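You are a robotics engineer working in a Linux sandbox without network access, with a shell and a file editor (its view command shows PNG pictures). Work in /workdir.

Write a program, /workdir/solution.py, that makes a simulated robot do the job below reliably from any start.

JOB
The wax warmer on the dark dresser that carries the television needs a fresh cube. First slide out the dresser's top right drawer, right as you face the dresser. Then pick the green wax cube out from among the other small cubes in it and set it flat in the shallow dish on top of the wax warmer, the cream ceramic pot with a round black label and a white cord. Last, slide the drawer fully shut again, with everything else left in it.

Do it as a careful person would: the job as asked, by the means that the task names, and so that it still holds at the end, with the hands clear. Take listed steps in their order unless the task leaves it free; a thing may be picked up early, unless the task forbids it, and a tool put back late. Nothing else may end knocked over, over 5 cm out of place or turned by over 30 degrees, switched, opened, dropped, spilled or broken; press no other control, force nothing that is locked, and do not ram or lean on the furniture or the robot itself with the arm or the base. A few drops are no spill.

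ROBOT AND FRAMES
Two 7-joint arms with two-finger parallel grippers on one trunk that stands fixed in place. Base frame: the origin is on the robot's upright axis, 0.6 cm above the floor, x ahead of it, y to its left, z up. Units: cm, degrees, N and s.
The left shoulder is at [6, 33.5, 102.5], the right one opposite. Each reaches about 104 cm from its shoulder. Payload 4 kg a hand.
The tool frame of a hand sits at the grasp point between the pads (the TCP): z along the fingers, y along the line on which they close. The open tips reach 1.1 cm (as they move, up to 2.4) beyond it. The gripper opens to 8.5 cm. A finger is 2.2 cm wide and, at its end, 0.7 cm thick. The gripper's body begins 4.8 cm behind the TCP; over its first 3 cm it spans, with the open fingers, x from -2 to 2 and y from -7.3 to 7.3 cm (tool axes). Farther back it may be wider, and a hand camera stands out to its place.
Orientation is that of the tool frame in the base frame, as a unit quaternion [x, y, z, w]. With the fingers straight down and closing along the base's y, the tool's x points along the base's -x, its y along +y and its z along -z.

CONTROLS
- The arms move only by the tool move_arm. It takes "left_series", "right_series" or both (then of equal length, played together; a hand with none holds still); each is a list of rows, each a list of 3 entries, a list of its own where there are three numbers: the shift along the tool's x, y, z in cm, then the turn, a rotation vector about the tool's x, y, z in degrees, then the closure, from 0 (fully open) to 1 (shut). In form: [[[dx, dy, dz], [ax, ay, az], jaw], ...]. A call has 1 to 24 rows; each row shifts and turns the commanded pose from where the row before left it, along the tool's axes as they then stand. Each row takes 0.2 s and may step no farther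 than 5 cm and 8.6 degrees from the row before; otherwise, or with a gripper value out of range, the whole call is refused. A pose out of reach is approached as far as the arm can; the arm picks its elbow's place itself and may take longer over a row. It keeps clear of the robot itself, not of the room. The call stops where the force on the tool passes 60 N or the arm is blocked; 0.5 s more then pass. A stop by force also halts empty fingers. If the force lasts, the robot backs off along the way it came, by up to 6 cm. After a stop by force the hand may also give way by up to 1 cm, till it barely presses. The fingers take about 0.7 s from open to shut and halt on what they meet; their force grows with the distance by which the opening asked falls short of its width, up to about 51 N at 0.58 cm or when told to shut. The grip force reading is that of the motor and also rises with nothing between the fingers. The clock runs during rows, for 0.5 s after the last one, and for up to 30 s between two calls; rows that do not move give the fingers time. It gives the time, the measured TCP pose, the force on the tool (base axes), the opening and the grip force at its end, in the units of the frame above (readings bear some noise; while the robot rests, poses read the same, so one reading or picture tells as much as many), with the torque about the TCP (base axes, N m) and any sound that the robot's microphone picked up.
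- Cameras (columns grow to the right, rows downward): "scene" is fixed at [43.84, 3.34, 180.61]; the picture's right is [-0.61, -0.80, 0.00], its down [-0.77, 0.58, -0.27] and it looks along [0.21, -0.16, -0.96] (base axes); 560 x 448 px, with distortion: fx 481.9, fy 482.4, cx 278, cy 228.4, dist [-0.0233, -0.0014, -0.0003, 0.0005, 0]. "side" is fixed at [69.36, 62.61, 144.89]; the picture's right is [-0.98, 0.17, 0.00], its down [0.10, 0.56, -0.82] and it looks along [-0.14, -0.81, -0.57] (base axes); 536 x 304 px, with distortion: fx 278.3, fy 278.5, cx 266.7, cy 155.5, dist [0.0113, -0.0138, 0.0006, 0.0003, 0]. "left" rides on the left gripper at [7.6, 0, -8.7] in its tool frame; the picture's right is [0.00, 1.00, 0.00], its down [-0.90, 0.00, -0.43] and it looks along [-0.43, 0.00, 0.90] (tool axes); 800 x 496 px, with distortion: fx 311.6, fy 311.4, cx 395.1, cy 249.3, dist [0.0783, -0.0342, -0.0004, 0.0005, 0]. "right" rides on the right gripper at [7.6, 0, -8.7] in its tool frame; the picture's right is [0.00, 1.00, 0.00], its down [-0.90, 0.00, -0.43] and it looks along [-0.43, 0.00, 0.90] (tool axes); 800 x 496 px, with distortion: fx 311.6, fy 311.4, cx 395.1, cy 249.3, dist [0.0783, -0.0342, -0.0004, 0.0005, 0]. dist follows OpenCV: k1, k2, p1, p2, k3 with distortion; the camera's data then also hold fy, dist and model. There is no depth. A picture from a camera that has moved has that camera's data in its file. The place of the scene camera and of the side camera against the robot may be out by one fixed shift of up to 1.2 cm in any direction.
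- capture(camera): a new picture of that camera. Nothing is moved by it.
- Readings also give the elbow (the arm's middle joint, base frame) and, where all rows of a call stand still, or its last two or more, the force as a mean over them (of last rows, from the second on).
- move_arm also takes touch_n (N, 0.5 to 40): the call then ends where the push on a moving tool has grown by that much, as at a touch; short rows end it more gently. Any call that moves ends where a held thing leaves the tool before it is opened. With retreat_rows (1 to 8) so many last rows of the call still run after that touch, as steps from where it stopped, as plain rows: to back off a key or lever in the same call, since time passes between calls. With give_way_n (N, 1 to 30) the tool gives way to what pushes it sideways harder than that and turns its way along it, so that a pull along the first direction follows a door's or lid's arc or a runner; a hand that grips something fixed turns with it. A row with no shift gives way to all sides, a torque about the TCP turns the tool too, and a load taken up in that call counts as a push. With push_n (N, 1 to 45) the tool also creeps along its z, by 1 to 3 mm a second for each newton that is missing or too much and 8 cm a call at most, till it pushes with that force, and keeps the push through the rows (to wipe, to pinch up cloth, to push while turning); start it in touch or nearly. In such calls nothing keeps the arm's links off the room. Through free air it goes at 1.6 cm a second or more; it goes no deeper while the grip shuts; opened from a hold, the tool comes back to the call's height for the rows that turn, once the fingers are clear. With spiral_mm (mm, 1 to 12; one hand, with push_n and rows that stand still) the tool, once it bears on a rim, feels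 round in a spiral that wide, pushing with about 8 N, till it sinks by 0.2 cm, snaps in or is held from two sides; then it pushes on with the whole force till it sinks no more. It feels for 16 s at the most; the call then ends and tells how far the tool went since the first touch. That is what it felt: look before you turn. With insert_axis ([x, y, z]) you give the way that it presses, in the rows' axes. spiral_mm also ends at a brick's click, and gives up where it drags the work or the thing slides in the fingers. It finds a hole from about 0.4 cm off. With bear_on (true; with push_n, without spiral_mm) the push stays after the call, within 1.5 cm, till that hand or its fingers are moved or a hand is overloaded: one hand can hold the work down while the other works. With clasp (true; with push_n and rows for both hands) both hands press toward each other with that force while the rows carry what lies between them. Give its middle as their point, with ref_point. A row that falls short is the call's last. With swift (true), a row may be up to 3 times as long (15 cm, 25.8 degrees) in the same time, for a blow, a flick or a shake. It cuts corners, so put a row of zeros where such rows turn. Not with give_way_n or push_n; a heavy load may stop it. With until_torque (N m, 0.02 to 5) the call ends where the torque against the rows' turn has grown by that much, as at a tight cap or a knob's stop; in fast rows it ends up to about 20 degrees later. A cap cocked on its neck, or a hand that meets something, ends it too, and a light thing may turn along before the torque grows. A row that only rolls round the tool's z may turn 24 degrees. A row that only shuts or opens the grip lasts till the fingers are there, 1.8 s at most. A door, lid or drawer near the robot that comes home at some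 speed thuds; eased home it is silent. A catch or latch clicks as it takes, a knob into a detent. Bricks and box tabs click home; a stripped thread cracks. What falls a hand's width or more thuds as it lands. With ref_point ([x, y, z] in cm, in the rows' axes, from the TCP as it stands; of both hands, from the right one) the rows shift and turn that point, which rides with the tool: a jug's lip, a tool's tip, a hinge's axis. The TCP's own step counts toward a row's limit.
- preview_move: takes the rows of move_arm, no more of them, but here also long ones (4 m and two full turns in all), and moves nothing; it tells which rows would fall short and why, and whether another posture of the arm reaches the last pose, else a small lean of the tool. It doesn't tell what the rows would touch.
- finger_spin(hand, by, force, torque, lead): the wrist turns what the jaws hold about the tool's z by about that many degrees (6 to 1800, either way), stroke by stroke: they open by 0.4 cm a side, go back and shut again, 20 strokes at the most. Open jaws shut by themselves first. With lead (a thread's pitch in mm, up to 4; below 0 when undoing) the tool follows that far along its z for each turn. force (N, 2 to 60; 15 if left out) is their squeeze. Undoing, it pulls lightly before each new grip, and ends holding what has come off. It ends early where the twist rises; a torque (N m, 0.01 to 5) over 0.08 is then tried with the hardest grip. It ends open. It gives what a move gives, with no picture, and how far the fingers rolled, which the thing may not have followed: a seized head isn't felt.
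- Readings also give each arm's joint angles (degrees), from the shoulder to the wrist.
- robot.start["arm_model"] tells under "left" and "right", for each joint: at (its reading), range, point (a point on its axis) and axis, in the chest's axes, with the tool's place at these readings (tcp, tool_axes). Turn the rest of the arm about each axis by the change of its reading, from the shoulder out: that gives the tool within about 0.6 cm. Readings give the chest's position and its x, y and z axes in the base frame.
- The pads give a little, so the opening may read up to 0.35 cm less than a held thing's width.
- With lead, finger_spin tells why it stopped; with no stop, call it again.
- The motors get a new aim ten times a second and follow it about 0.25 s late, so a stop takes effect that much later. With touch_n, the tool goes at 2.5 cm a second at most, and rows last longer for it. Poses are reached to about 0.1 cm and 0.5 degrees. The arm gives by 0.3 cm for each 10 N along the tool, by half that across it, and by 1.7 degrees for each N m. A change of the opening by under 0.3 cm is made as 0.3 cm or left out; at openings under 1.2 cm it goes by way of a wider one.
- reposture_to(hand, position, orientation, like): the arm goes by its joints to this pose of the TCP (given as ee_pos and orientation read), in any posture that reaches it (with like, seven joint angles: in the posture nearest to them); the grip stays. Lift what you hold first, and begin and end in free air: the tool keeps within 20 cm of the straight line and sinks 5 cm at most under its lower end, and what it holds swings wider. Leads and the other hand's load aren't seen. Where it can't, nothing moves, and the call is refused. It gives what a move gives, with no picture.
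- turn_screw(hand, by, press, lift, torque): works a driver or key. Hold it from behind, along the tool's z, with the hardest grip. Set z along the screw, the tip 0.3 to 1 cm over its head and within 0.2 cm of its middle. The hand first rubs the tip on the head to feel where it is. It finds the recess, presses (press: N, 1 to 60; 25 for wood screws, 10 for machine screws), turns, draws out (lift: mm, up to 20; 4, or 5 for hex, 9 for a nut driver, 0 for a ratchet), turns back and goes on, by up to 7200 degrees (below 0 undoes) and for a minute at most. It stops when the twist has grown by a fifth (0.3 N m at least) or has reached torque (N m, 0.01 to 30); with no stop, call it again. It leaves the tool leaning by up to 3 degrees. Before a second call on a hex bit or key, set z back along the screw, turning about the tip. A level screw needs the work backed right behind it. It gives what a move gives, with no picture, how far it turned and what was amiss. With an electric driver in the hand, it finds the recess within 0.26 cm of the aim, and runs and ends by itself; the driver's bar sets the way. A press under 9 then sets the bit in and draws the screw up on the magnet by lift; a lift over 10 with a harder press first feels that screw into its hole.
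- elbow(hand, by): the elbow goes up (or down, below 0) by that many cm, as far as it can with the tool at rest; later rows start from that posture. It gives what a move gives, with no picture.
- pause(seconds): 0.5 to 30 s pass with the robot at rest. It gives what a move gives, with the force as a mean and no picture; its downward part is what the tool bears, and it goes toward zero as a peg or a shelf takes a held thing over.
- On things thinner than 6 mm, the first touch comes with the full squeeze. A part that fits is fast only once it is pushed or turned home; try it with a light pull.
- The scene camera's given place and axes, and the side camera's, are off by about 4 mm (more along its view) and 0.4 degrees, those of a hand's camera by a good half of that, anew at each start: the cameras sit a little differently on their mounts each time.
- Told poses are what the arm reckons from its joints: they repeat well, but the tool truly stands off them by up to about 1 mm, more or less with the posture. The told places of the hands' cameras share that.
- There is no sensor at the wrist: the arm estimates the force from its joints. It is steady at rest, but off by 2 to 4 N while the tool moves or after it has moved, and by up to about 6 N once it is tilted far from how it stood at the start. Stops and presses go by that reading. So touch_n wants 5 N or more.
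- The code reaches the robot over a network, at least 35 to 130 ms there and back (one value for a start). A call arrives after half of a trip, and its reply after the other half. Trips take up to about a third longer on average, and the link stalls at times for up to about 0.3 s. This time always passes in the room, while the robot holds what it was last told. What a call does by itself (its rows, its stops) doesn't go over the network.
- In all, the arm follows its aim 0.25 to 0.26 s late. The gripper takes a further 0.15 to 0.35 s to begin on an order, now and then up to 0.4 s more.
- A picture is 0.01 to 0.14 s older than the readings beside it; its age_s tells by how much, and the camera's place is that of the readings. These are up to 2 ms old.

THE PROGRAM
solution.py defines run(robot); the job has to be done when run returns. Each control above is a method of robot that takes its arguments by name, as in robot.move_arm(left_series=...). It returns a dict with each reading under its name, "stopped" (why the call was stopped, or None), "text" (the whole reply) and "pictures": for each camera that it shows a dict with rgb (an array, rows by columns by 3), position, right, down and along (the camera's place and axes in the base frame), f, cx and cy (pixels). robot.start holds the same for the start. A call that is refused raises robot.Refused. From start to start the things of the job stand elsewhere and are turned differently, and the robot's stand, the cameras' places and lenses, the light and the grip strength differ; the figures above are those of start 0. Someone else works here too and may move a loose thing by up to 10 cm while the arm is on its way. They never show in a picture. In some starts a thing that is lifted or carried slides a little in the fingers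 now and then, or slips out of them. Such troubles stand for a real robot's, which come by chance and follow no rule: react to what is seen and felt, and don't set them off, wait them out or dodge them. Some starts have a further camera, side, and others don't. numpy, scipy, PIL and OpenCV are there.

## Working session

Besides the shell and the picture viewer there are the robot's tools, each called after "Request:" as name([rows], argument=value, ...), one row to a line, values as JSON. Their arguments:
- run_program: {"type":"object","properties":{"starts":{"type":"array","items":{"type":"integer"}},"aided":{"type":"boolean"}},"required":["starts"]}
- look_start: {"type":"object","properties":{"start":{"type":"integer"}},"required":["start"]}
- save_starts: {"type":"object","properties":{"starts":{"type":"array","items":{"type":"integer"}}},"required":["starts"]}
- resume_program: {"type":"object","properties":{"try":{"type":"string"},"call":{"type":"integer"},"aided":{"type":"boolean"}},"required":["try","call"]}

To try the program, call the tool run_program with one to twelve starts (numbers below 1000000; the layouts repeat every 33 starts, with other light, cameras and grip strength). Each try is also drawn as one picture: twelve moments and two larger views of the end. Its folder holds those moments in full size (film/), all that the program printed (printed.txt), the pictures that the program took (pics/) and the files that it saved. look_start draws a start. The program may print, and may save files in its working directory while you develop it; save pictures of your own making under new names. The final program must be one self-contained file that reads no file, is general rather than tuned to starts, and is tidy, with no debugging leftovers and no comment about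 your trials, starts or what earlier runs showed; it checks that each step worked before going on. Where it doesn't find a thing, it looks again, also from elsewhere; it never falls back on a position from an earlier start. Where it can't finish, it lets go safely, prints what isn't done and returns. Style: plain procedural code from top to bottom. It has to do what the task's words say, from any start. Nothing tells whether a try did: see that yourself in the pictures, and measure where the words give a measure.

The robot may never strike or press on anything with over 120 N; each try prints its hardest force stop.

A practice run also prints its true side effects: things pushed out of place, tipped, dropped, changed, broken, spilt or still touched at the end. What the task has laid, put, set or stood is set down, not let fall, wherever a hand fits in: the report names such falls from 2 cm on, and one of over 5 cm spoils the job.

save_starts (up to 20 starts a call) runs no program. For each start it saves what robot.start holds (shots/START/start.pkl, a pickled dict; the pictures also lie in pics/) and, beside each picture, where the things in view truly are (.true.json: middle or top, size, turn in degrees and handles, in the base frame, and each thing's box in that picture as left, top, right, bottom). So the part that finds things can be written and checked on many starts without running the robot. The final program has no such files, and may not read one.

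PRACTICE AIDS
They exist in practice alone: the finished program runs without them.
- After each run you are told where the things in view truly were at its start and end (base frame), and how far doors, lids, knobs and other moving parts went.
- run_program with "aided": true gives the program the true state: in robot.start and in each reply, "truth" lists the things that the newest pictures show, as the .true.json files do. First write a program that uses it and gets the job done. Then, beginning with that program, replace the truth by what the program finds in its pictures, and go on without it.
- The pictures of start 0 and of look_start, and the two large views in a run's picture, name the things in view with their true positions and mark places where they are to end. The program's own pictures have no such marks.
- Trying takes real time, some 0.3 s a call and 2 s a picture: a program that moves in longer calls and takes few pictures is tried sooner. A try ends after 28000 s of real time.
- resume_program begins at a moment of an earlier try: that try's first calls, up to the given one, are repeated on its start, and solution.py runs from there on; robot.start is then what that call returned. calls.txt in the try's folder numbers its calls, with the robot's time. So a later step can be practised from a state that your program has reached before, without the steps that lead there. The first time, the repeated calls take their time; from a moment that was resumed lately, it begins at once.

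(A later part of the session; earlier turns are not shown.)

```bash
cd /workdir/dev; wc -l p_*.py; cat p_head.py p_room.py p_arm.py
```

```text
  173 p_arm.py
  133 p_cube.py
   47 p_dbg.py
   86 p_handle.py
  104 p_head.py
  319 p_job.py
  141 p_move.py
  123 p_plan.py
   39 p_room.py
   57 p_warm.py
 1222 total
"""Open the dresser's top right drawer, set its green wax cube in the warmer's dish, shut the drawer.

Units are cm, degrees and N. "Drawer axes" are (right, out, up) as seen facing the dresser.
Everything is found with the two hand cameras, and heights are confirmed by touch.
"""
from itertools import combinations, islice, product

import cv2
import numpy as np
from scipy.ndimage import map_coordinates
from scipy.optimize import least_squares
from scipy.spatial.transform import Rotation

UP = np.array([0.0, 0.0, 1.0])
OTHER_HAND = {"left": "right", "right": "left"}
readings = {}   # the robot's newest readings
openings = {}   # the opening last asked of each hand


class Trouble(Exception):
    """A step can't be done."""


# ---------------------------------------------------------------- geometry and cameras

def unit(v):
    v = np.asarray(v, float)
    return v / np.linalg.norm(v, axis=-1, keepdims=True)


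def heading(yaw):
    """Level unit vector(s) at that angle from the base's x."""
    a = np.radians(yaw)
    return np.stack([np.cos(a), np.sin(a), np.zeros_like(a)], -1)


def bearing(v):
    return np.degrees(np.arctan2(v[1], v[0]))


def wrap(angle, period=360.0):
    return (angle + period / 2) % period - period / 2


def facing(yaw):
    """Rows right, out, up of an upright thing whose front looks along that heading."""
    out = heading(yaw)
    return np.stack([heading(yaw + 90.0), out, np.broadcast_to(UP, out.shape)], -2)


def camera_axes(pic):
    return np.array([pic["right"], pic["down"], pic["along"]], float)


def project(pic, points):
    """Pixels of base-frame points, and the pixels per cm there. Points out of sight land far outside."""
    c = (np.asarray(points, float) - pic["position"]) @ camera_axes(pic).T
    depth = np.maximum(c[..., 2], 1e-3)
    x, y = c[..., 0] / depth, c[..., 1] / depth
    k1, k2, p1, p2, k3 = pic["dist"]
    r2 = np.minimum(x * x + y * y, 2.5)
    gain = 1 + r2 * (k1 + r2 * (k2 + r2 * k3))
    u = pic["f"] * (x * gain + 2 * p1 * x * y + p2 * (r2 + 2 * x * x)) + pic["cx"]
    v = pic["fy"] * (y * gain + 2 * p2 * x * y + p1 * (r2 + 2 * y * y)) + pic["cy"]
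    return np.clip(np.stack([u, v], -1), -1e4, 1e4), pic["f"] / depth


def rays(pic, pixels):
    pixels = np.asarray(pixels, float)
    lens = np.array([[pic["f"], 0, pic["cx"]], [0, pic["fy"], pic["cy"]], [0, 0, 1]])
    flat = cv2.undistortPoints(pixels.reshape(-1, 1, 2), lens, np.asarray(pic["dist"], float)).reshape(-1, 2)
    return unit(np.c_[flat, np.ones(len(flat))] @ camera_axes(pic)).reshape(pixels.shape[:-1] + (3,))


def at_height(pic, pixels, z):
    """Where the rays through those pixels cross the level z."""
    d = rays(pic, pixels)
    return pic["position"] + d * ((z - pic["position"][2]) / d[..., 2])[..., None]


def sample(image, pixels, outside=0.0):
    return map_coordinates(image, [pixels[..., 1], pixels[..., 0]], order=1, cval=outside)


def grey(pic):
    return cv2.GaussianBlur(pic["rgb"].astype(np.float32) @ np.float32([0.35, 0.5, 0.15]), (0, 0), 0.7)


def disc(size):
    return cv2.getStructuringElement(cv2.MORPH_ELLIPSE, (int(size) | 1, int(size) | 1))


def climb(score, start, spread, rounds=14, crowd=160):
    """Maximises a score over batches of parameter vectors by narrowing a random cloud."""
    rng = np.random.default_rng(0)
    best = np.array(start, float)
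    mean, cov = best, np.diag(np.square(spread))
    for _ in range(rounds):
        cloud = np.vstack([best, mean, rng.multivariate_normal(mean, cov, crowd)])
        scores = score(cloud)
        elite = cloud[np.argsort(-scores)[:crowd // 8]]
        best, offsets = elite[0], elite - mean
        mean, cov = elite.mean(0), 0.25 * cov + 0.75 * offsets.T @ offsets / len(elite)
    return best, scores.max()


# ---------------------------------------------------------------- the room about the dresser

FLOOR_HEIGHT, TOP_HEIGHT = -7.1, 22.4   # of the drawer's floor and the dresser's top, over the handle
DRESSER = np.array([[(-115, 39), (-60, 1), (11, 23)],       # its moulding and top
                    [(-115, 39), (-60, -0.5), (-2.5, 11)],  # the back of the open drawer, where tall things stand
                    [(-115, 39), (-60, -3), (-70, -8)],
                    [(-115, 10), (-60, -4), (23, 29)],      # the television's feet
                    [(-115, 44), (-60, -18), (23, 36)],     # what stands at the back
                    [(-115, 24), (-60, -18), (23, 130)],    # the television
                    [(44, 120), (-60, -12), (-70, 50)],     # the wall's side, right of the dresser
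                    [(-200, 25), (68, 200), (-70, 18)]])    # the far side of the aisle
UNSEEN_TOP = np.array([[(-115, 44), (-60, -3), (23, 37)]])


def build_room(front):
    """Drawer axes about the shut handle, and keep-out boxes, for a fitted pose of the top right handle."""
    axes = facing(front[3])
    origin = front[:3] - front[4] * axes[1]
    room = {"origin": origin, "axes": axes, "solids": {"dresser": (origin, axes, DRESSER), "warmer": (origin, axes, UNSEEN_TOP)}}
    set_drawer(room, front[4])
    return room


def set_drawer(room, out):
    room["out"] = out
    room["solids"]["drawer"] = room["origin"], room["axes"], np.array(
        [[(-37, 37), (out - 5, out - 3), (-12, 12.5)], [(-7, 7), (out - 3, out + 1), (-1, 5.5)],    # front and handle
         [(33, 35), (-3, out - 3), (-12, 9.5)], [(-35, -33), (-3, out - 3), (-12, 9.5)],            # sides
         [(-35, 35), (-3, out - 3), (-12, FLOOR_HEIGHT)]])


def spot(room, right, out, up):
    return room["origin"] + np.array([right, out, up], float) @ room["axes"]


def in_drawer_axes(room, points):
    return (points - room["origin"]) @ room["axes"].T


# ---------------------------------------------------------------- arm postures

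UPPER_ARM, FOREARM, HAND = 42.1, 31.4, 31.0
JOINT_LIMITS = np.array([175.0, 126.0, 175.0, 145.0, 175.0, 117.0, 175.0])
JOINT_SIGNS = {"left": np.array([-1, 1, 1, 1, 1, 1, 1]), "right": np.array([1, 1, -1, 1, -1, 1, -1])}
SHOULDERS = {"left": np.array([6.0, 33.3, 102.5]), "right": np.array([6.0, -33.3, 102.5])}


def turn(axes, angles):
    return Rotation.from_euler(axes, angles, degrees=True).as_matrix()


def aim(fingers, camera_side):
    """Tool axes (as columns) with the fingers along one direction and the camera towards another."""
    z = unit(fingers)
    y = unit(np.cross(z, camera_side))
    return np.column_stack([np.cross(y, z), y, z])


def shifted(pose, shift):
    return pose[0] + shift, pose[1]


def poses_between(start, end, step, turn_step):
    """Poses at even steps from one pose to another, both included. A pose is (position, axes)."""
    spin = Rotation.from_matrix(start[1].T @ end[1]).as_rotvec()
    count = int(max(np.linalg.norm(end[0] - start[0]) / step, np.degrees(np.linalg.norm(spin)) / turn_step)) + 1
    shares = np.linspace(0, 1, count + 1)[:, None]
    return list(zip(start[0] + shares * (end[0] - start[0]), start[1] @ Rotation.from_rotvec(shares * spin).as_matrix()))


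def zyz(matrix, sign):
    """Angles of three joints that cross in a point, with the middle one of the given sign."""
    return np.degrees([np.arctan2(sign * matrix[1, 2], sign * matrix[0, 2]),
                       sign * np.arccos(np.clip(matrix[2, 2], -1, 1)),
                       np.arctan2(sign * matrix[2, 1], -sign * matrix[2, 0])])


def joints_for(hand, position, axes, swivel, wrist_sign):
    """Joint angles for a tool pose, the elbow swung that far from straight up; None when out of reach."""
    span = position - HAND * axes[:, 2] - SHOULDERS[hand]
    length = np.linalg.norm(span)
    if not 26.0 < length < UPPER_ARM + FOREARM - 1.0:
        return None
    along = (length ** 2 + UPPER_ARM ** 2 - FOREARM ** 2) / (2 * length)
    elbow = aim(span, UP) @ turn("z", swivel) @ [np.sqrt(UPPER_ARM ** 2 - along ** 2), 0, along]
    upper = aim(elbow, span)
    bend = np.degrees(np.arccos(unit(elbow) @ unit(span - elbow)))
    wrist = (upper @ turn("y", bend)).T @ axes @ turn("z", 180)
    return np.r_[zyz(upper, 1), bend, zyz(wrist, wrist_sign)] * JOINT_SIGNS[hand]


def arm_at(hand, joints):
    """Elbow, tool position and tool axes at those joint angles."""
    q = np.asarray(joints) * JOINT_SIGNS[hand]
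    upper = turn("ZYZ", q[:3])
    fore = upper @ turn("y", q[3])
    axes = fore @ turn("ZYZ", q[4:] + [0, 0, 180])
    elbow = SHOULDERS[hand] + UPPER_ARM * upper[:, 2]
    return elbow, elbow + FOREARM * fore[:, 2] + HAND * axes[:, 2], axes


def strain(joints):
    """Grows as joints near their ends or the arm nears a posture in which they would have to spin."""
    spare = np.r_[JOINT_LIMITS - np.abs(joints), joints[3], abs(joints[1]) + 10, abs(joints[5]) + 5]
    return np.inf if spare.min() < 4 else (np.maximum(0, 32 - spare) ** 2).sum() / 400


def box_surface(x, y, z):
    grid = np.stack(np.meshgrid(*[np.linspace(a, b, 2 + int((b - a) / 2)) for a, b in (x, y, z)]), -1).reshape(-1, 3)
    return grid[((grid == grid.min(0)) | (grid == grid.max(0))).any(1)]


# The part-shut hand in tool axes, without its finger tips: finger links, knuckles, plug, camera, wrist module, body.
HAND_POINTS = np.vstack([box_surface((-1.9, 1.9), (-4.0, 4.0), (-4.0, -2.0)),
                         box_surface((-1.4, 1.4), (-6.9, 6.9), (-9.0, -4.5)),
                         box_surface((-6.3, -3.0), (-2.2, 2.2), (-12.0, -7.5)),
                         box_surface((6.4, 10.0), (-1.5, 1.5), (-11.5, -7.7)),
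                         box_surface((3.0, 7.3), (-5.0, 5.0), (-17.0, -14.0))]
                        + [heading(np.arange(0, 360, 30.0)) * (3.9 if z > -14 else 4.7) + z * UP
                           for z in np.arange(-9.0, -30.0, -2.0)])
FINGER_REACH, FINGER_HALF_WIDTH = 2.3, 1.1
LINK_RADIUS = 5.5
# The robot's cross bar, arm columns and mast in the base frame.
BODY = np.array([[(-12, 18), (-46, 46), (66, 76)], [(0, 12), (27, 40), (76, 108)],
                 [(0, 12), (-40, -27), (76, 108)], [(-9, 8), (-8, 8), (0, 190)]], float)


def finger_points(opening):
    """The ends of both fingers in tool axes, at that opening."""
    finger = box_surface((-FINGER_HALF_WIDTH, FINGER_HALF_WIDTH), (opening / 2, opening / 2 + 0.8), (-1.7, FINGER_REACH))
    return np.vstack([finger, finger * [1, -1, 1]])


def box_gap(boxes, points):
    """The least distance between the points and the boxes; below 0 if one is inside."""
    beyond = np.maximum(boxes[:, :, 0] - points[:, None], points[:, None] - boxes[:, :, 1])
    return (np.linalg.norm(np.maximum(beyond, 0), axis=2) + np.minimum(beyond.max(2), 0)).min()


def room_gap(room, points, above=-np.inf):
    """The points' clearance from the room's keep-out boxes, leaving out those that end below a height."""
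    gaps = [np.inf]
    for origin, axes, boxes in room["solids"].values():
        boxes = boxes[origin[2] + boxes[:, 2, 1] > above]
        if len(boxes):
            gaps.append(box_gap(boxes, (points - origin) @ axes.T))
    return min(gaps)


def arm_line(hand, joints):
    """Points along the upper arm, the forearm and the hand."""
    elbow, position, axes = arm_at(hand, joints)
    wrist = position - HAND * axes[:, 2]
    return np.linspace([SHOULDERS[hand], elbow, wrist], [elbow, wrist, position], 8, axis=1)


def links_gap(room, hand, joints):
    """Clearance of the arm's links from the room, and of the whole arm from the other one."""
    line = arm_line(hand, joints)
    other = OTHER_HAND[hand]
    apart = np.linalg.norm(line.reshape(-1, 1, 3) - arm_line(other, readings[other + "_joint angles"]).reshape(-1, 3), axis=2)
    return min(room_gap(room, line[:2].reshape(-1, 3)) - LINK_RADIUS, apart.min() - 3 * LINK_RADIUS)


def posture(room, hand, poses):
    """(Cost, joints at the first pose) of the easiest way to hold the arm through a short run of poses."""
    best = np.inf, None
    for swivel in (0, -15, 15, -30, 30, -50, 50):
        for wrist_sign in (1, -1):
            run = [joints_for(hand, *pose, swivel, wrist_sign) for pose in poses]
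            if any(joints is None for joints in run):
                return best
            cost = max(map(strain, run)) + abs(swivel) / 60
            if cost < best[0] and np.abs(np.diff(run, axis=0)).max(initial=0) < 100:
                gap = min(links_gap(room, hand, joints) for joints in run)
                cost += max(0, 5 - gap) ** 2 / 4
                if cost < best[0] and gap > 0.3:
                    best = cost, run[0]
    return best


def swing_gap(room, hand, route):
    """The least clearance while the joints turn evenly from each posture of the route to the next."""
    least, outline = np.inf, np.vstack([HAND_POINTS, finger_points(openings[hand])])
    for start, end in zip(route, route[1:]):
        for joints in np.linspace(start, end, 3 + int(np.abs(end - start).max() / 8)):
            _, position, axes = arm_at(hand, joints)
            points = position + outline @ axes.T
            least = min(least, room_gap(room, points), box_gap(BODY, points) - 1.0, links_gap(room, hand, joints))
    return least


def routes(room, hand, start, end):
    """Yields clear routes of postures from start to end: the direct one, then detours up and away from the dresser."""
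    needed = min(4.0, swing_gap(room, hand, [start, start]) - 0.7, swing_gap(room, hand, [end, end]) - 0.7)
    if swing_gap(room, hand, [start, end]) > needed:
        yield [start, end]
    shifts = sorted(((a, b, c) for a in (0, -12, 12) for b in (0, 10, 20) for c in (0, 10, 20, 30)), key=np.linalg.norm)
    for shift in shifts[1:]:
        for shares in ((0.5,), (0.15,), (0.85,), (0.15, 0.85)):
            route = [start]
            for share in shares:
                between = start + share * (end - start)
                _, position, axes = arm_at(hand, between)
                options = [joints_for(hand, position + shift @ room["axes"], axes, swivel, wrist_sign)
                           for swivel in (0, -20, 20, -40, 40) for wrist_sign in (1, -1)]
                options = [joints for joints in options if joints is not None and strain(joints) < np.inf]
                route += sorted(options, key=lambda joints: np.abs(joints - between).sum())[:1]
            if len(route) > len(shares) and swing_gap(room, hand, route + [end]) > needed:
                yield route + [end]
```

```bash
cd /workdir/dev; cat p_move.py p_job.py
```

```text
# ---------------------------------------------------------------- moving the arms

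FULL_OPENING = 8.5
CAMERA_PLACE = np.array([7.6, 0.0, -8.7])
VIEW_TILT = 14.0    # what is looked at lies this far from the fingers' direction, so that it shows above them


def tcp(hand):
    return np.array(readings[hand + "_ee_pos"], float)


def tool_axes(hand):
    return Rotation.from_quat(readings[hand + "_orientation"]).as_matrix()


def force(hand):
    return np.array(readings[hand + "_force"], float)


def closure(hand):
    return float(np.clip(1 - openings[hand] / FULL_OPENING, 0, 1))


def play(robot, hand, rows, **options):
    """Plays rows in as few calls as it takes. Returns why they were stopped, or None."""
    for first in range(0, len(rows), 24):
        readings.update(robot.move_arm(**{hand + "_series": rows[first:first + 24]}, **options))
        trace(hand)  #DBG
        if readings["stopped"]:
            return readings["stopped"]
    return None


def glide(robot, hand, *poses, step=3.0, **options):
    """Moves the tool in straight lines through the poses. Returns why it was stopped, or None."""
    poses = ((tcp(hand), tool_axes(hand)),) + poses
    rows = []
    for start, end in zip(poses, poses[1:]):
        steps = poses_between(start, end, step, 7.0)
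        for (position, axes), (next_position, next_axes) in zip(steps, steps[1:]):
            spin = Rotation.from_matrix(axes.T @ next_axes).as_rotvec(degrees=True)
            rows.append([((next_position - position) @ axes).tolist(), spin.tolist(), closure(hand)])
    return play(robot, hand, rows, **options)


def move(robot, hand, *poses, step=3.0):
    """A glide through free air, which has to arrive."""
    stopped = glide(robot, hand, *poses, step=step)
    if stopped or np.linalg.norm(tcp(hand) - poses[-1][0]) > 2.0:
        raise Trouble("the " + hand + " hand didn't get where it should: " + str(stopped or "out of reach"))


def swing(robot, room, hand, pose, joints):
    """Takes the arm through free air to a pose and posture, in joint steps short enough to keep to a clear route."""
    for attempt in range(6):
        route = next(islice(routes(room, hand, np.array(readings[hand + "_joint angles"]), joints), attempt, None), None)
        if route is None:
            break
        stops = [q for a, b in zip(route, route[1:]) for q in np.linspace(a, b, 2 + int(np.abs(b - a).max() / 70))[1:]]
        tlog('   route', len(route), len(stops), '%.1f' % swing_gap(room, hand, route))  #DBG
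        try:
            for q in stops:
                position, axes = pose if q is stops[-1] else arm_at(hand, q)[1:]
                readings.update(robot.reposture_to(hand=hand, position=position.tolist(), like=q.tolist(),
                                                   orientation=Rotation.from_matrix(axes).as_quat().tolist()))
                trace(hand, np.array(readings[hand + "_joint angles"]) - q)  #DBG
                if readings["stopped"]:
                    raise Trouble("the " + hand + " arm was stopped on its way: " + str(readings["stopped"]))
            return
        except robot.Refused:
            print('   REFUSED')  #DBG
            continue
    raise Trouble("no clear way for the " + hand + " arm")


def set_opening(robot, hand, opening):
    openings[hand] = opening
    play(robot, hand, [[[0, 0, 0], [0, 0, 0], closure(hand)]])
    return readings[hand + "_grip_width"]


def look(robot, hand):
    """A picture from that hand's camera; "hidden" marks the pixels that its own fingers may cover."""
    reply = robot.capture(camera=hand)
    keep(reply, hand)  #DBG
    return with_fingers(reply["pictures"][hand], tcp(hand), tool_axes(hand), readings[hand + "_grip_width"])


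def with_fingers(pic, position, axes, opening):
    hidden = np.zeros(pic["rgb"].shape[:2], np.uint8)
    half, reach = opening / 2, 2.4 - 1.3 * (opening / FULL_OPENING) ** 2
    for side in (1, -1):
        for part in (((-1.2, 1.2), (half, half + 1.1), (-3.0, reach)), ((-1.5, 1.5), (half, half + 3.5), (-5.0, reach - 4))):
            pixels, _ = project(pic, position + box_surface(*part) * [1, side, 1] @ axes.T)
            cv2.fillConvexPoly(hidden, cv2.convexHull(pixels.astype(np.int32)), 1)
    hidden[[0, -1]] = hidden[:, [0, -1]] = 1
    return dict(pic, hidden=cv2.dilate(hidden, disc(13)).astype(np.float32))


def view_pose(eye, target, camera_side):
    """The tool pose that puts the hand's camera at eye, looking at target."""
    axes = aim(target - eye, camera_side) @ turn("y", VIEW_TILT)
    return eye - axes @ CAMERA_PLACE, axes


def easiest_view(room, hand, eye, target):
    """(Cost, pose, joints) for the roll about the line of sight that suits the arm best."""
    best = np.inf, None, None
    for roll in range(0, 360, 30):
        pose = view_pose(eye, target, aim(target - eye, room["axes"][0] + UP / 100) @ heading(roll))
        cost, joints = posture(room, hand, [pose])
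        if cost < np.inf and swing_gap(room, hand, [joints, joints]) > 3:
            cost += np.abs(joints - readings[hand + "_joint angles"]).sum() / 200
            if cost < best[0]:
                best = cost, pose, joints
    return best


def look_from(robot, room, hand, eye, target):
    """A picture of target from eye, or None if the arm can't get there."""
    _, pose, joints = easiest_view(room, hand, eye, target)
    if pose is None:
        return None
    swing(robot, room, hand, pose, joints)
    return look(robot, hand)


def park(robot, room, hand):
    """Takes an idle arm back to its own side of the robot."""
    options = []
    for place in ((28, 8, 16), (20, 14, 16), (28, 0, 22), (20, 0, 26)):
        for yaw in range(0, 360, 45):
            pose = SHOULDERS[hand] + np.array(place) * [1, np.sign(SHOULDERS[hand][1]), 1], aim(-UP, heading(yaw))
            cost, joints = posture(room, hand, [pose])
            if cost < np.inf and swing_gap(room, hand, [joints, joints]) > 5:
                options.append((cost + np.abs(joints - readings[hand + "_joint angles"]).sum() / 200, pose, joints))
        if options:
            swing(robot, room, hand, *min(options, key=lambda option: option[0])[1:])
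            return


# ---------------------------------------------------------------- sliding the drawer

BAR_OPENING = 3.4
FULLY_OUT = 29.0
# Places of the hand from the bar (towards the camera's side, out, up) and how steeply it points there.
HANDLE_LOOKS = ((-16, 17, 12, 35), (-2, 16, 8, 30), (-3, 8, 3, 30))
BEFORE_BAR, ABOVE_BAR, AT_BAR = (0, 4.3, 2.5, 30), (-3, 5, 12, 35), (0, 0, 0, 30)


def handle_pose(room, hold, place, out):
    """The tool pose at that place from the bar when the drawer is that far out. The fingers close above and below it."""
    aside, away, up, pitch = place
    fingers = -np.cos(np.radians(pitch)) * room["axes"][1] - np.sin(np.radians(pitch)) * UP
    axes = aim(fingers, hold["side"] * room["axes"][0]) @ turn("y", hold["slant"])
    return spot(room, hold["side"] * aside, out + away, up) - 0.5 * axes[:, 2], axes


def handle_run(room, hold):
    """The poses that the hand goes through from the first look at the handle to leaving it, fully out."""
    return ([handle_pose(room, hold, place, room["out"]) for place in HANDLE_LOOKS]
            + [handle_pose(room, hold, AT_BAR, out) for out in (0.0, FULLY_OUT / 2, FULLY_OUT)]
            + [handle_pose(room, hold, place, FULLY_OUT) for place in (BEFORE_BAR, ABOVE_BAR)])


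def choose_hold(room):
    """The hand, and its turn about the bar, that can best work the drawer all the way."""
    options = []
    for hand, side, slant in product(OTHER_HAND, (1, -1), (0, 20, -20, 35, -35)):
        hold = {"hand": hand, "side": side, "slant": slant}
        poses = handle_run(room, hold)
        cost, joints = posture(room, hand, poses)
        if min(box_gap(BODY, position + HAND_POINTS @ axes.T) for position, axes in poses) > 2:
            options.append((cost + abs(slant) / 7, dict(hold, joints=joints)))
    cost, hold = min(options, key=lambda option: option[0], default=(np.inf, None))
    print('HOLD', cost, hold)  #DBG
    if cost == np.inf:
        raise Trouble("neither hand reaches the drawer's handle")
    return hold


def search_front(robot):
    """Rough pose of the top right handle; where the first pictures don't show it, the hands turn to look about."""
    pics = [robot.start["pictures"][hand] for hand in OTHER_HAND]
    front = find_front(pics)
    for hand, (yaw, tilt) in product(OTHER_HAND, ((0, 25), (35, 15), (-35, 15), (0, -15))):
        if front is not None:
            break
        start = tcp(hand), tool_axes(hand)
        glide(robot, hand, (start[0], turn("z", yaw) @ turn("y", -tilt) @ start[1]))
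        front = find_front(pics + [look(robot, hand)])
        glide(robot, hand, start)
    if front is None:
        raise Trouble("the dresser's top right drawer is not to be seen")
    return front


def inspect_front(robot, room, hold, places):
    """The handle's exact pose from pictures taken at those places, or None."""
    pics = []
    for place in places:
        move(robot, hold["hand"], handle_pose(room, hold, place, room["out"]))
        pics.append(look(robot, hold["hand"]))
    return fit_front(pics, np.r_[spot(room, 0, room["out"], 0), bearing(room["axes"][1]), room["out"]])


def measure_drawer(robot, room, hand):
    """Takes how far the drawer is out from a picture of its handle, if that shows it."""
    pic = look(robot, hand)
    outs = np.arange(-1.0, FULLY_OUT + 2, 0.1)
    bars = np.array([spot(room, 0, out, up) for up in (0, -0.4, 0.4) for out in outs])
    mask = brass(pic, np.linalg.norm(spot(room, 0, room["out"], 0) - pic["position"]))
    matches = bail_match(pic, mask, bars, np.full(len(bars), bearing(room["axes"][1])), 0.5).reshape(3, -1).mean(0)
    print('OUT felt %.2f seen %.2f match %.2f' % (room["out"], outs[matches > 0.9 * matches.max()].mean(), matches.max()), true_out())  #DBG
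    if matches.max() > 0.4:
        set_drawer(room, outs[matches > 0.9 * matches.max()].mean())


def slide_drawer(robot, room, hold, end, press):
    """Takes the handle, eases the drawer towards that end till it stops there, and lets go. Returns whether it stopped."""
    hand, way = hold["hand"], np.sign(end - FULLY_OUT / 2)
    openings[hand] = BAR_OPENING
    move(robot, hand, handle_pose(room, hold, BEFORE_BAR, room["out"]))
    met = glide(robot, hand, handle_pose(room, hold, AT_BAR, room["out"]), step=0.5, touch_n=15)
    stopped = False
    if not met and 0.8 < set_opening(robot, hand, 0.0) < 1.8:
        if way * (end - room["out"]) < 2.5 or not glide(robot, hand, handle_pose(room, hold, AT_BAR, end - 2 * way), step=1.2):
            for _ in range(3):
                glide(robot, hand, handle_pose(room, hold, AT_BAR, end + 2 * way), step=0.25, touch_n=press)
                out = in_drawer_axes(room, tcp(hand) + 0.5 * tool_axes(hand)[:, 2])[1]
                stopped = bool(readings["stopped"]) and way * (end - out) < 0.7 and readings[hand + "_grip_width"] > 0.8
                print('   slid to %.2f' % out, readings["stopped"], room["axes"] @ force(hand))  #DBG
                if stopped or not readings["stopped"]:
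                    break
        set_drawer(room, np.clip(in_drawer_axes(room, tcp(hand) + 0.5 * tool_axes(hand)[:, 2])[1], 0, FULLY_OUT))
    set_opening(robot, hand, BAR_OPENING)
    move(robot, hand, *(handle_pose(room, hold, place, room["out"]) for place in (BEFORE_BAR, ABOVE_BAR)), step=2.0)
    set_opening(robot, hand, FULL_OPENING)
    return stopped


def find_drawer(robot):
    """The room about the drawer as seen from near by, and the hold for its handle; that hand ends before the handle."""
    room = build_room(search_front(robot))
    hold = choose_hold(room)
    swing(robot, room, hold["hand"], handle_pose(room, hold, HANDLE_LOOKS[0], room["out"]), hold["joints"])
    for places in (HANDLE_LOOKS, ((-8, 12, 14, 35), (-8, 20, 6, 25), (-5, 11, 4, 30))):
        front = inspect_front(robot, room, hold, places)
        if front is not None:
            return build_room(front), hold
    raise Trouble("the drawer's handle doesn't show where it seemed to be")


def open_drawer(robot, room, hold):
    for _ in range(3):
        slide_drawer(robot, room, hold, FULLY_OUT, 12)
        measure_drawer(robot, room, hold["hand"])
        if room["out"] > FULLY_OUT - 2.5:
            return
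    raise Trouble("the drawer doesn't come out")


def shut_drawer(robot, room, hold):
    hand = hold["hand"]
    start = handle_pose(room, hold, ABOVE_BAR, room["out"])
    _, joints = posture(room, hand, [start] + handle_run(room, hold)[::-1])
    if joints is None:
        raise Trouble("the handle is out of reach")
    set_opening(robot, hand, FULL_OPENING)
    swing(robot, room, hand, start, joints)
    measure_drawer(robot, room, hand)
    for press in (18, 25, 32):
        stopped = slide_drawer(robot, room, hold, 0.0, press)
        front = inspect_front(robot, room, hold, HANDLE_LOOKS[::-1])
        print('SHUT', stopped, front, true_out())  #DBG
        if stopped and (front is None or front[4] < 0.5):
            return
        measure_drawer(robot, room, hand)
    raise Trouble("the drawer doesn't go fully home")


# ---------------------------------------------------------------- moving the cube

# Places for the camera and what it looks at, in drawer axes.
DRAWER_VIEWS = (((26, 14, 35), (21, 12, -7)), ((9, 14, 35), (13, 12, -7)))
TOP_VIEWS = (((36, 12, 52), (30, -10, 30)), ((22, 16, 50), (24, -10, 28)),
             ((8, 14, 48), (8, -10, 25)), ((28, 2, 58), (22, -10, 25)))
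MORE_DRAWER_VIEWS = (((18, 8, 36), (18, 18, -7)), ((20, 22, 32), (18, -2, -7)), ((4, 22, 32), (0, -2, -7)),
                     ((-4, 12, 36), (-18, 12, -7)), ((-14, 18, 34), (-22, 8, -7)))


def views_at(room, views):
    return [(spot(room, *eye), spot(room, *target)) for eye, target in views]


def views_of(room, point):
    """Places to look from at a cube near that point."""
    right, out, up = in_drawer_axes(room, point)
    out, up = (out + np.clip(13 - out, -8, 12), 32) if up < TOP_HEIGHT - 8 else (out + 8, max(up + 21, 52))
    return [(spot(room, right + a, out + b, up), point) for a, b in ((7, 0), (-7, 1), (0, -4), (0, 6))]


def pictures(robot, room, hand, views):
    """Yields the growing list of pictures as the hand goes to each of the views that it can reach."""
    pics = []
    set_opening(robot, hand, FULL_OPENING)
    for eye, target in views:
        pic = look_from(robot, room, hand, eye, target)
        if pic is not None:
            pics.append(pic)
            if len(pics) >= 2:
                yield pics


def locate_warmer(robot, room, hand):
    for pics in pictures(robot, room, hand, views_at(room, TOP_VIEWS)):
        warmer = find_warmer(room, pics[-3:])
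        if warmer is not None:
            room["solids"]["warmer"] = warmer[:3], facing(warmer[3]), WARMER
            report_warmer(room, warmer)  #DBG
            return warmer
    raise Trouble("the wax warmer is not to be seen")


def locate_cube(robot, room, hand, views):
    """The green cube and the pictures that show it. The search begins with those views and goes on all over."""
    for pics in pictures(robot, room, hand, views + views_at(room, DRAWER_VIEWS + MORE_DRAWER_VIEWS + TOP_VIEWS)):
        rough = spot_cube(room, pics)
        if rough is None:
            continue
        cube = fit_cube(pics[-2:], rough)
        if cube is not None:
            return cube, pics[-3:]
        for near_pics in pictures(robot, room, hand, views_of(room, rough)):
            nearer = spot_cube(room, near_pics)
            cube = None if nearer is None else fit_cube(near_pics, nearer)
            if cube is not None:
                return cube, near_pics
        pics.clear()
    raise Trouble("the green cube is not to be seen")


def holds_cube(hand):
    return 1.2 < readings[hand + "_grip_width"] < 4.0


def feel_down(robot, hand, pose):
    """Lowers the tool gently to a little below the pose. Returns how far above it something was met, or None."""
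    rest = force(hand)[2]
    met = glide(robot, hand, shifted(pose, -1.8 * UP), step=0.3, touch_n=8)
    print('   feel', met, '%.2f' % (tcp(hand)[2] - pose[0][2]), 'F %.1f' % (force(hand)[2] - rest), tcp(hand) - pose[0])  #DBG
    return tcp(hand)[2] - pose[0][2] if met else None


def rise(robot, hand, height):
    move(robot, hand, (tcp(hand) + height * UP, tool_axes(hand)), step=1.0)


def grip_cube(robot, hand, cube, plan):
    """From the hover pose, takes the cube where a last picture shows it. Returns the pose of the grip, or None."""
    change = refit_cube(look(robot, hand), cube)
    print('   refit', change)  #DBG
    if change is None or np.linalg.norm(change[0]) > 1.0 or abs(change[1]) > 12:
        return None
    pose = plan["way"][0][0] + change[0], turn("z", change[1]) @ plan["way"][0][1]
    move(robot, hand, shifted(pose, 3.5 * UP))
    met = feel_down(robot, hand, pose)
    if met is not None and met > 0.7:
        return None
    if met is None:
        move(robot, hand, pose)
    else:
        tip_end = pose[0][2] + FINGER_REACH * pose[1][2, 2] - FINGER_HALF_WIDTH * abs(pose[1][2, 0])
        rise(robot, hand, tip_end - (cube["centre"][2] - cube["size"][2] / 2) + 0.3)
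    pic = look(robot, hand)
    report_grip(hand, pose)  #DBG
    between = cube["centre"] + change[0] + UP * (tcp(hand)[2] - pose[0][2])
    if patch_at(pic, green_patches(pic), between, 1.2) is None:
        return None
    set_opening(robot, hand, 0.0)
    print('   gripped', readings[hand + "_grip_width"], readings[hand + "_finger_force"])  #DBG
    return pose if holds_cube(hand) else None


def let_go(robot, hand, opening):
    set_opening(robot, hand, opening)
    rise(robot, hand, HOVER)


def carry_cube(robot, room, hand, cube, plan, warmer):
    """Takes the cube and sets it in the dish. Returns what went wrong, or None; the hand ends empty and in free air."""
    way, (*carry, in_dish) = plan["way"], plan["carry"]
    set_opening(robot, hand, plan["opening"])
    swing(robot, room, hand, way[2], plan["joints"])
    gripped = None if glide(robot, hand, way[1], step=0.5, touch_n=12) else grip_cube(robot, hand, cube, plan)
    if gripped is None:
        set_opening(robot, hand, plan["opening"])
        if tcp(hand)[2] < way[1][0][2]:
            move(robot, hand, way[1], step=1.0)
        move(robot, hand, way[2])
        return "the cube wasn't gripped"

    path, passed = [shifted(gripped, HOVER * UP), way[2]] + carry, []
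    for pose in path:
        if glide(robot, hand, pose, step=2.0) or not holds_cube(hand) or np.linalg.norm(tcp(hand) - pose[0]) > 1.5:
            break
        passed.append(pose)
    in_place = len(passed) == len(path) and dish_shows(look(robot, hand), warmer)
    if in_place and feel_down(robot, hand, in_dish) is not None and holds_cube(hand):
        let_go(robot, hand, readings[hand + "_grip_width"] + 2 * PAD_PLAY)
        move(robot, hand, path[-2])
        return None
    if not holds_cube(hand):
        print('   LOST', len(passed), in_drawer_axes(room, tcp(hand)), readings["stopped"])  #DBG
        move(robot, hand, *(path[len(passed):2] or passed[:-3:-1]))
        return "the cube slipped"
    for pose in passed[::-1]:
        glide(robot, hand, pose, step=2.0)
    feel_down(robot, hand, gripped)
    let_go(robot, hand, plan["opening"])
    move(robot, hand, way[2])
    return "the dish wasn't reached"


def fill_warmer(robot, room, hand):
    """Moves the cube until pictures show it lying flat in the dish where it was set down."""
    warmer, failure = locate_warmer(robot, room, hand), "nothing was tried"
    for tries_left in range(7, -1, -1):
        cube, pics = locate_cube(robot, room, hand, [] if failure else views_of(room, warmer[:3]))
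        report_cube(room, cube, warmer)  #DBG
        if failure is None and lies_in_dish(cube, warmer):
            return
        plan = plan_carry(room, hand, cube, map_things(room, pics, cube), warmer) if tries_left else None
        if plan is None:
            raise Trouble("the green cube can't be brought into the dish from where it lies")
        print('PLAN %.1f camside %.0f' % (plan['cost'], wrap(plan['yaw'] - bearing(room['axes'][1]))), plan['lean'], np.array(plan['dbg']))  #DBG
        failure = carry_cube(robot, room, hand, cube, plan, warmer)
        if failure:
            print("Trying again:", failure)
        if failure == "the dish wasn't reached":
            warmer = locate_warmer(robot, room, hand)


# ---------------------------------------------------------------- the job

def run(robot):
    readings.update(robot.start)
    openings.update(left=FULL_OPENING, right=FULL_OPENING)
    debug_start(robot)  #DBG
    room, hold = find_drawer(robot)
    report_front(room)  #DBG
    open_drawer(robot, room, hold)
    hand = min(SHOULDERS, key=lambda side: np.linalg.norm(SHOULDERS[side] - spot(room, 28, -5, 30)))
    park(robot, room, OTHER_HAND[hand])
    fill_warmer(robot, room, hand)
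    if hand != hold["hand"]:
        park(robot, room, hand)
    shut_drawer(robot, room, hold)
```

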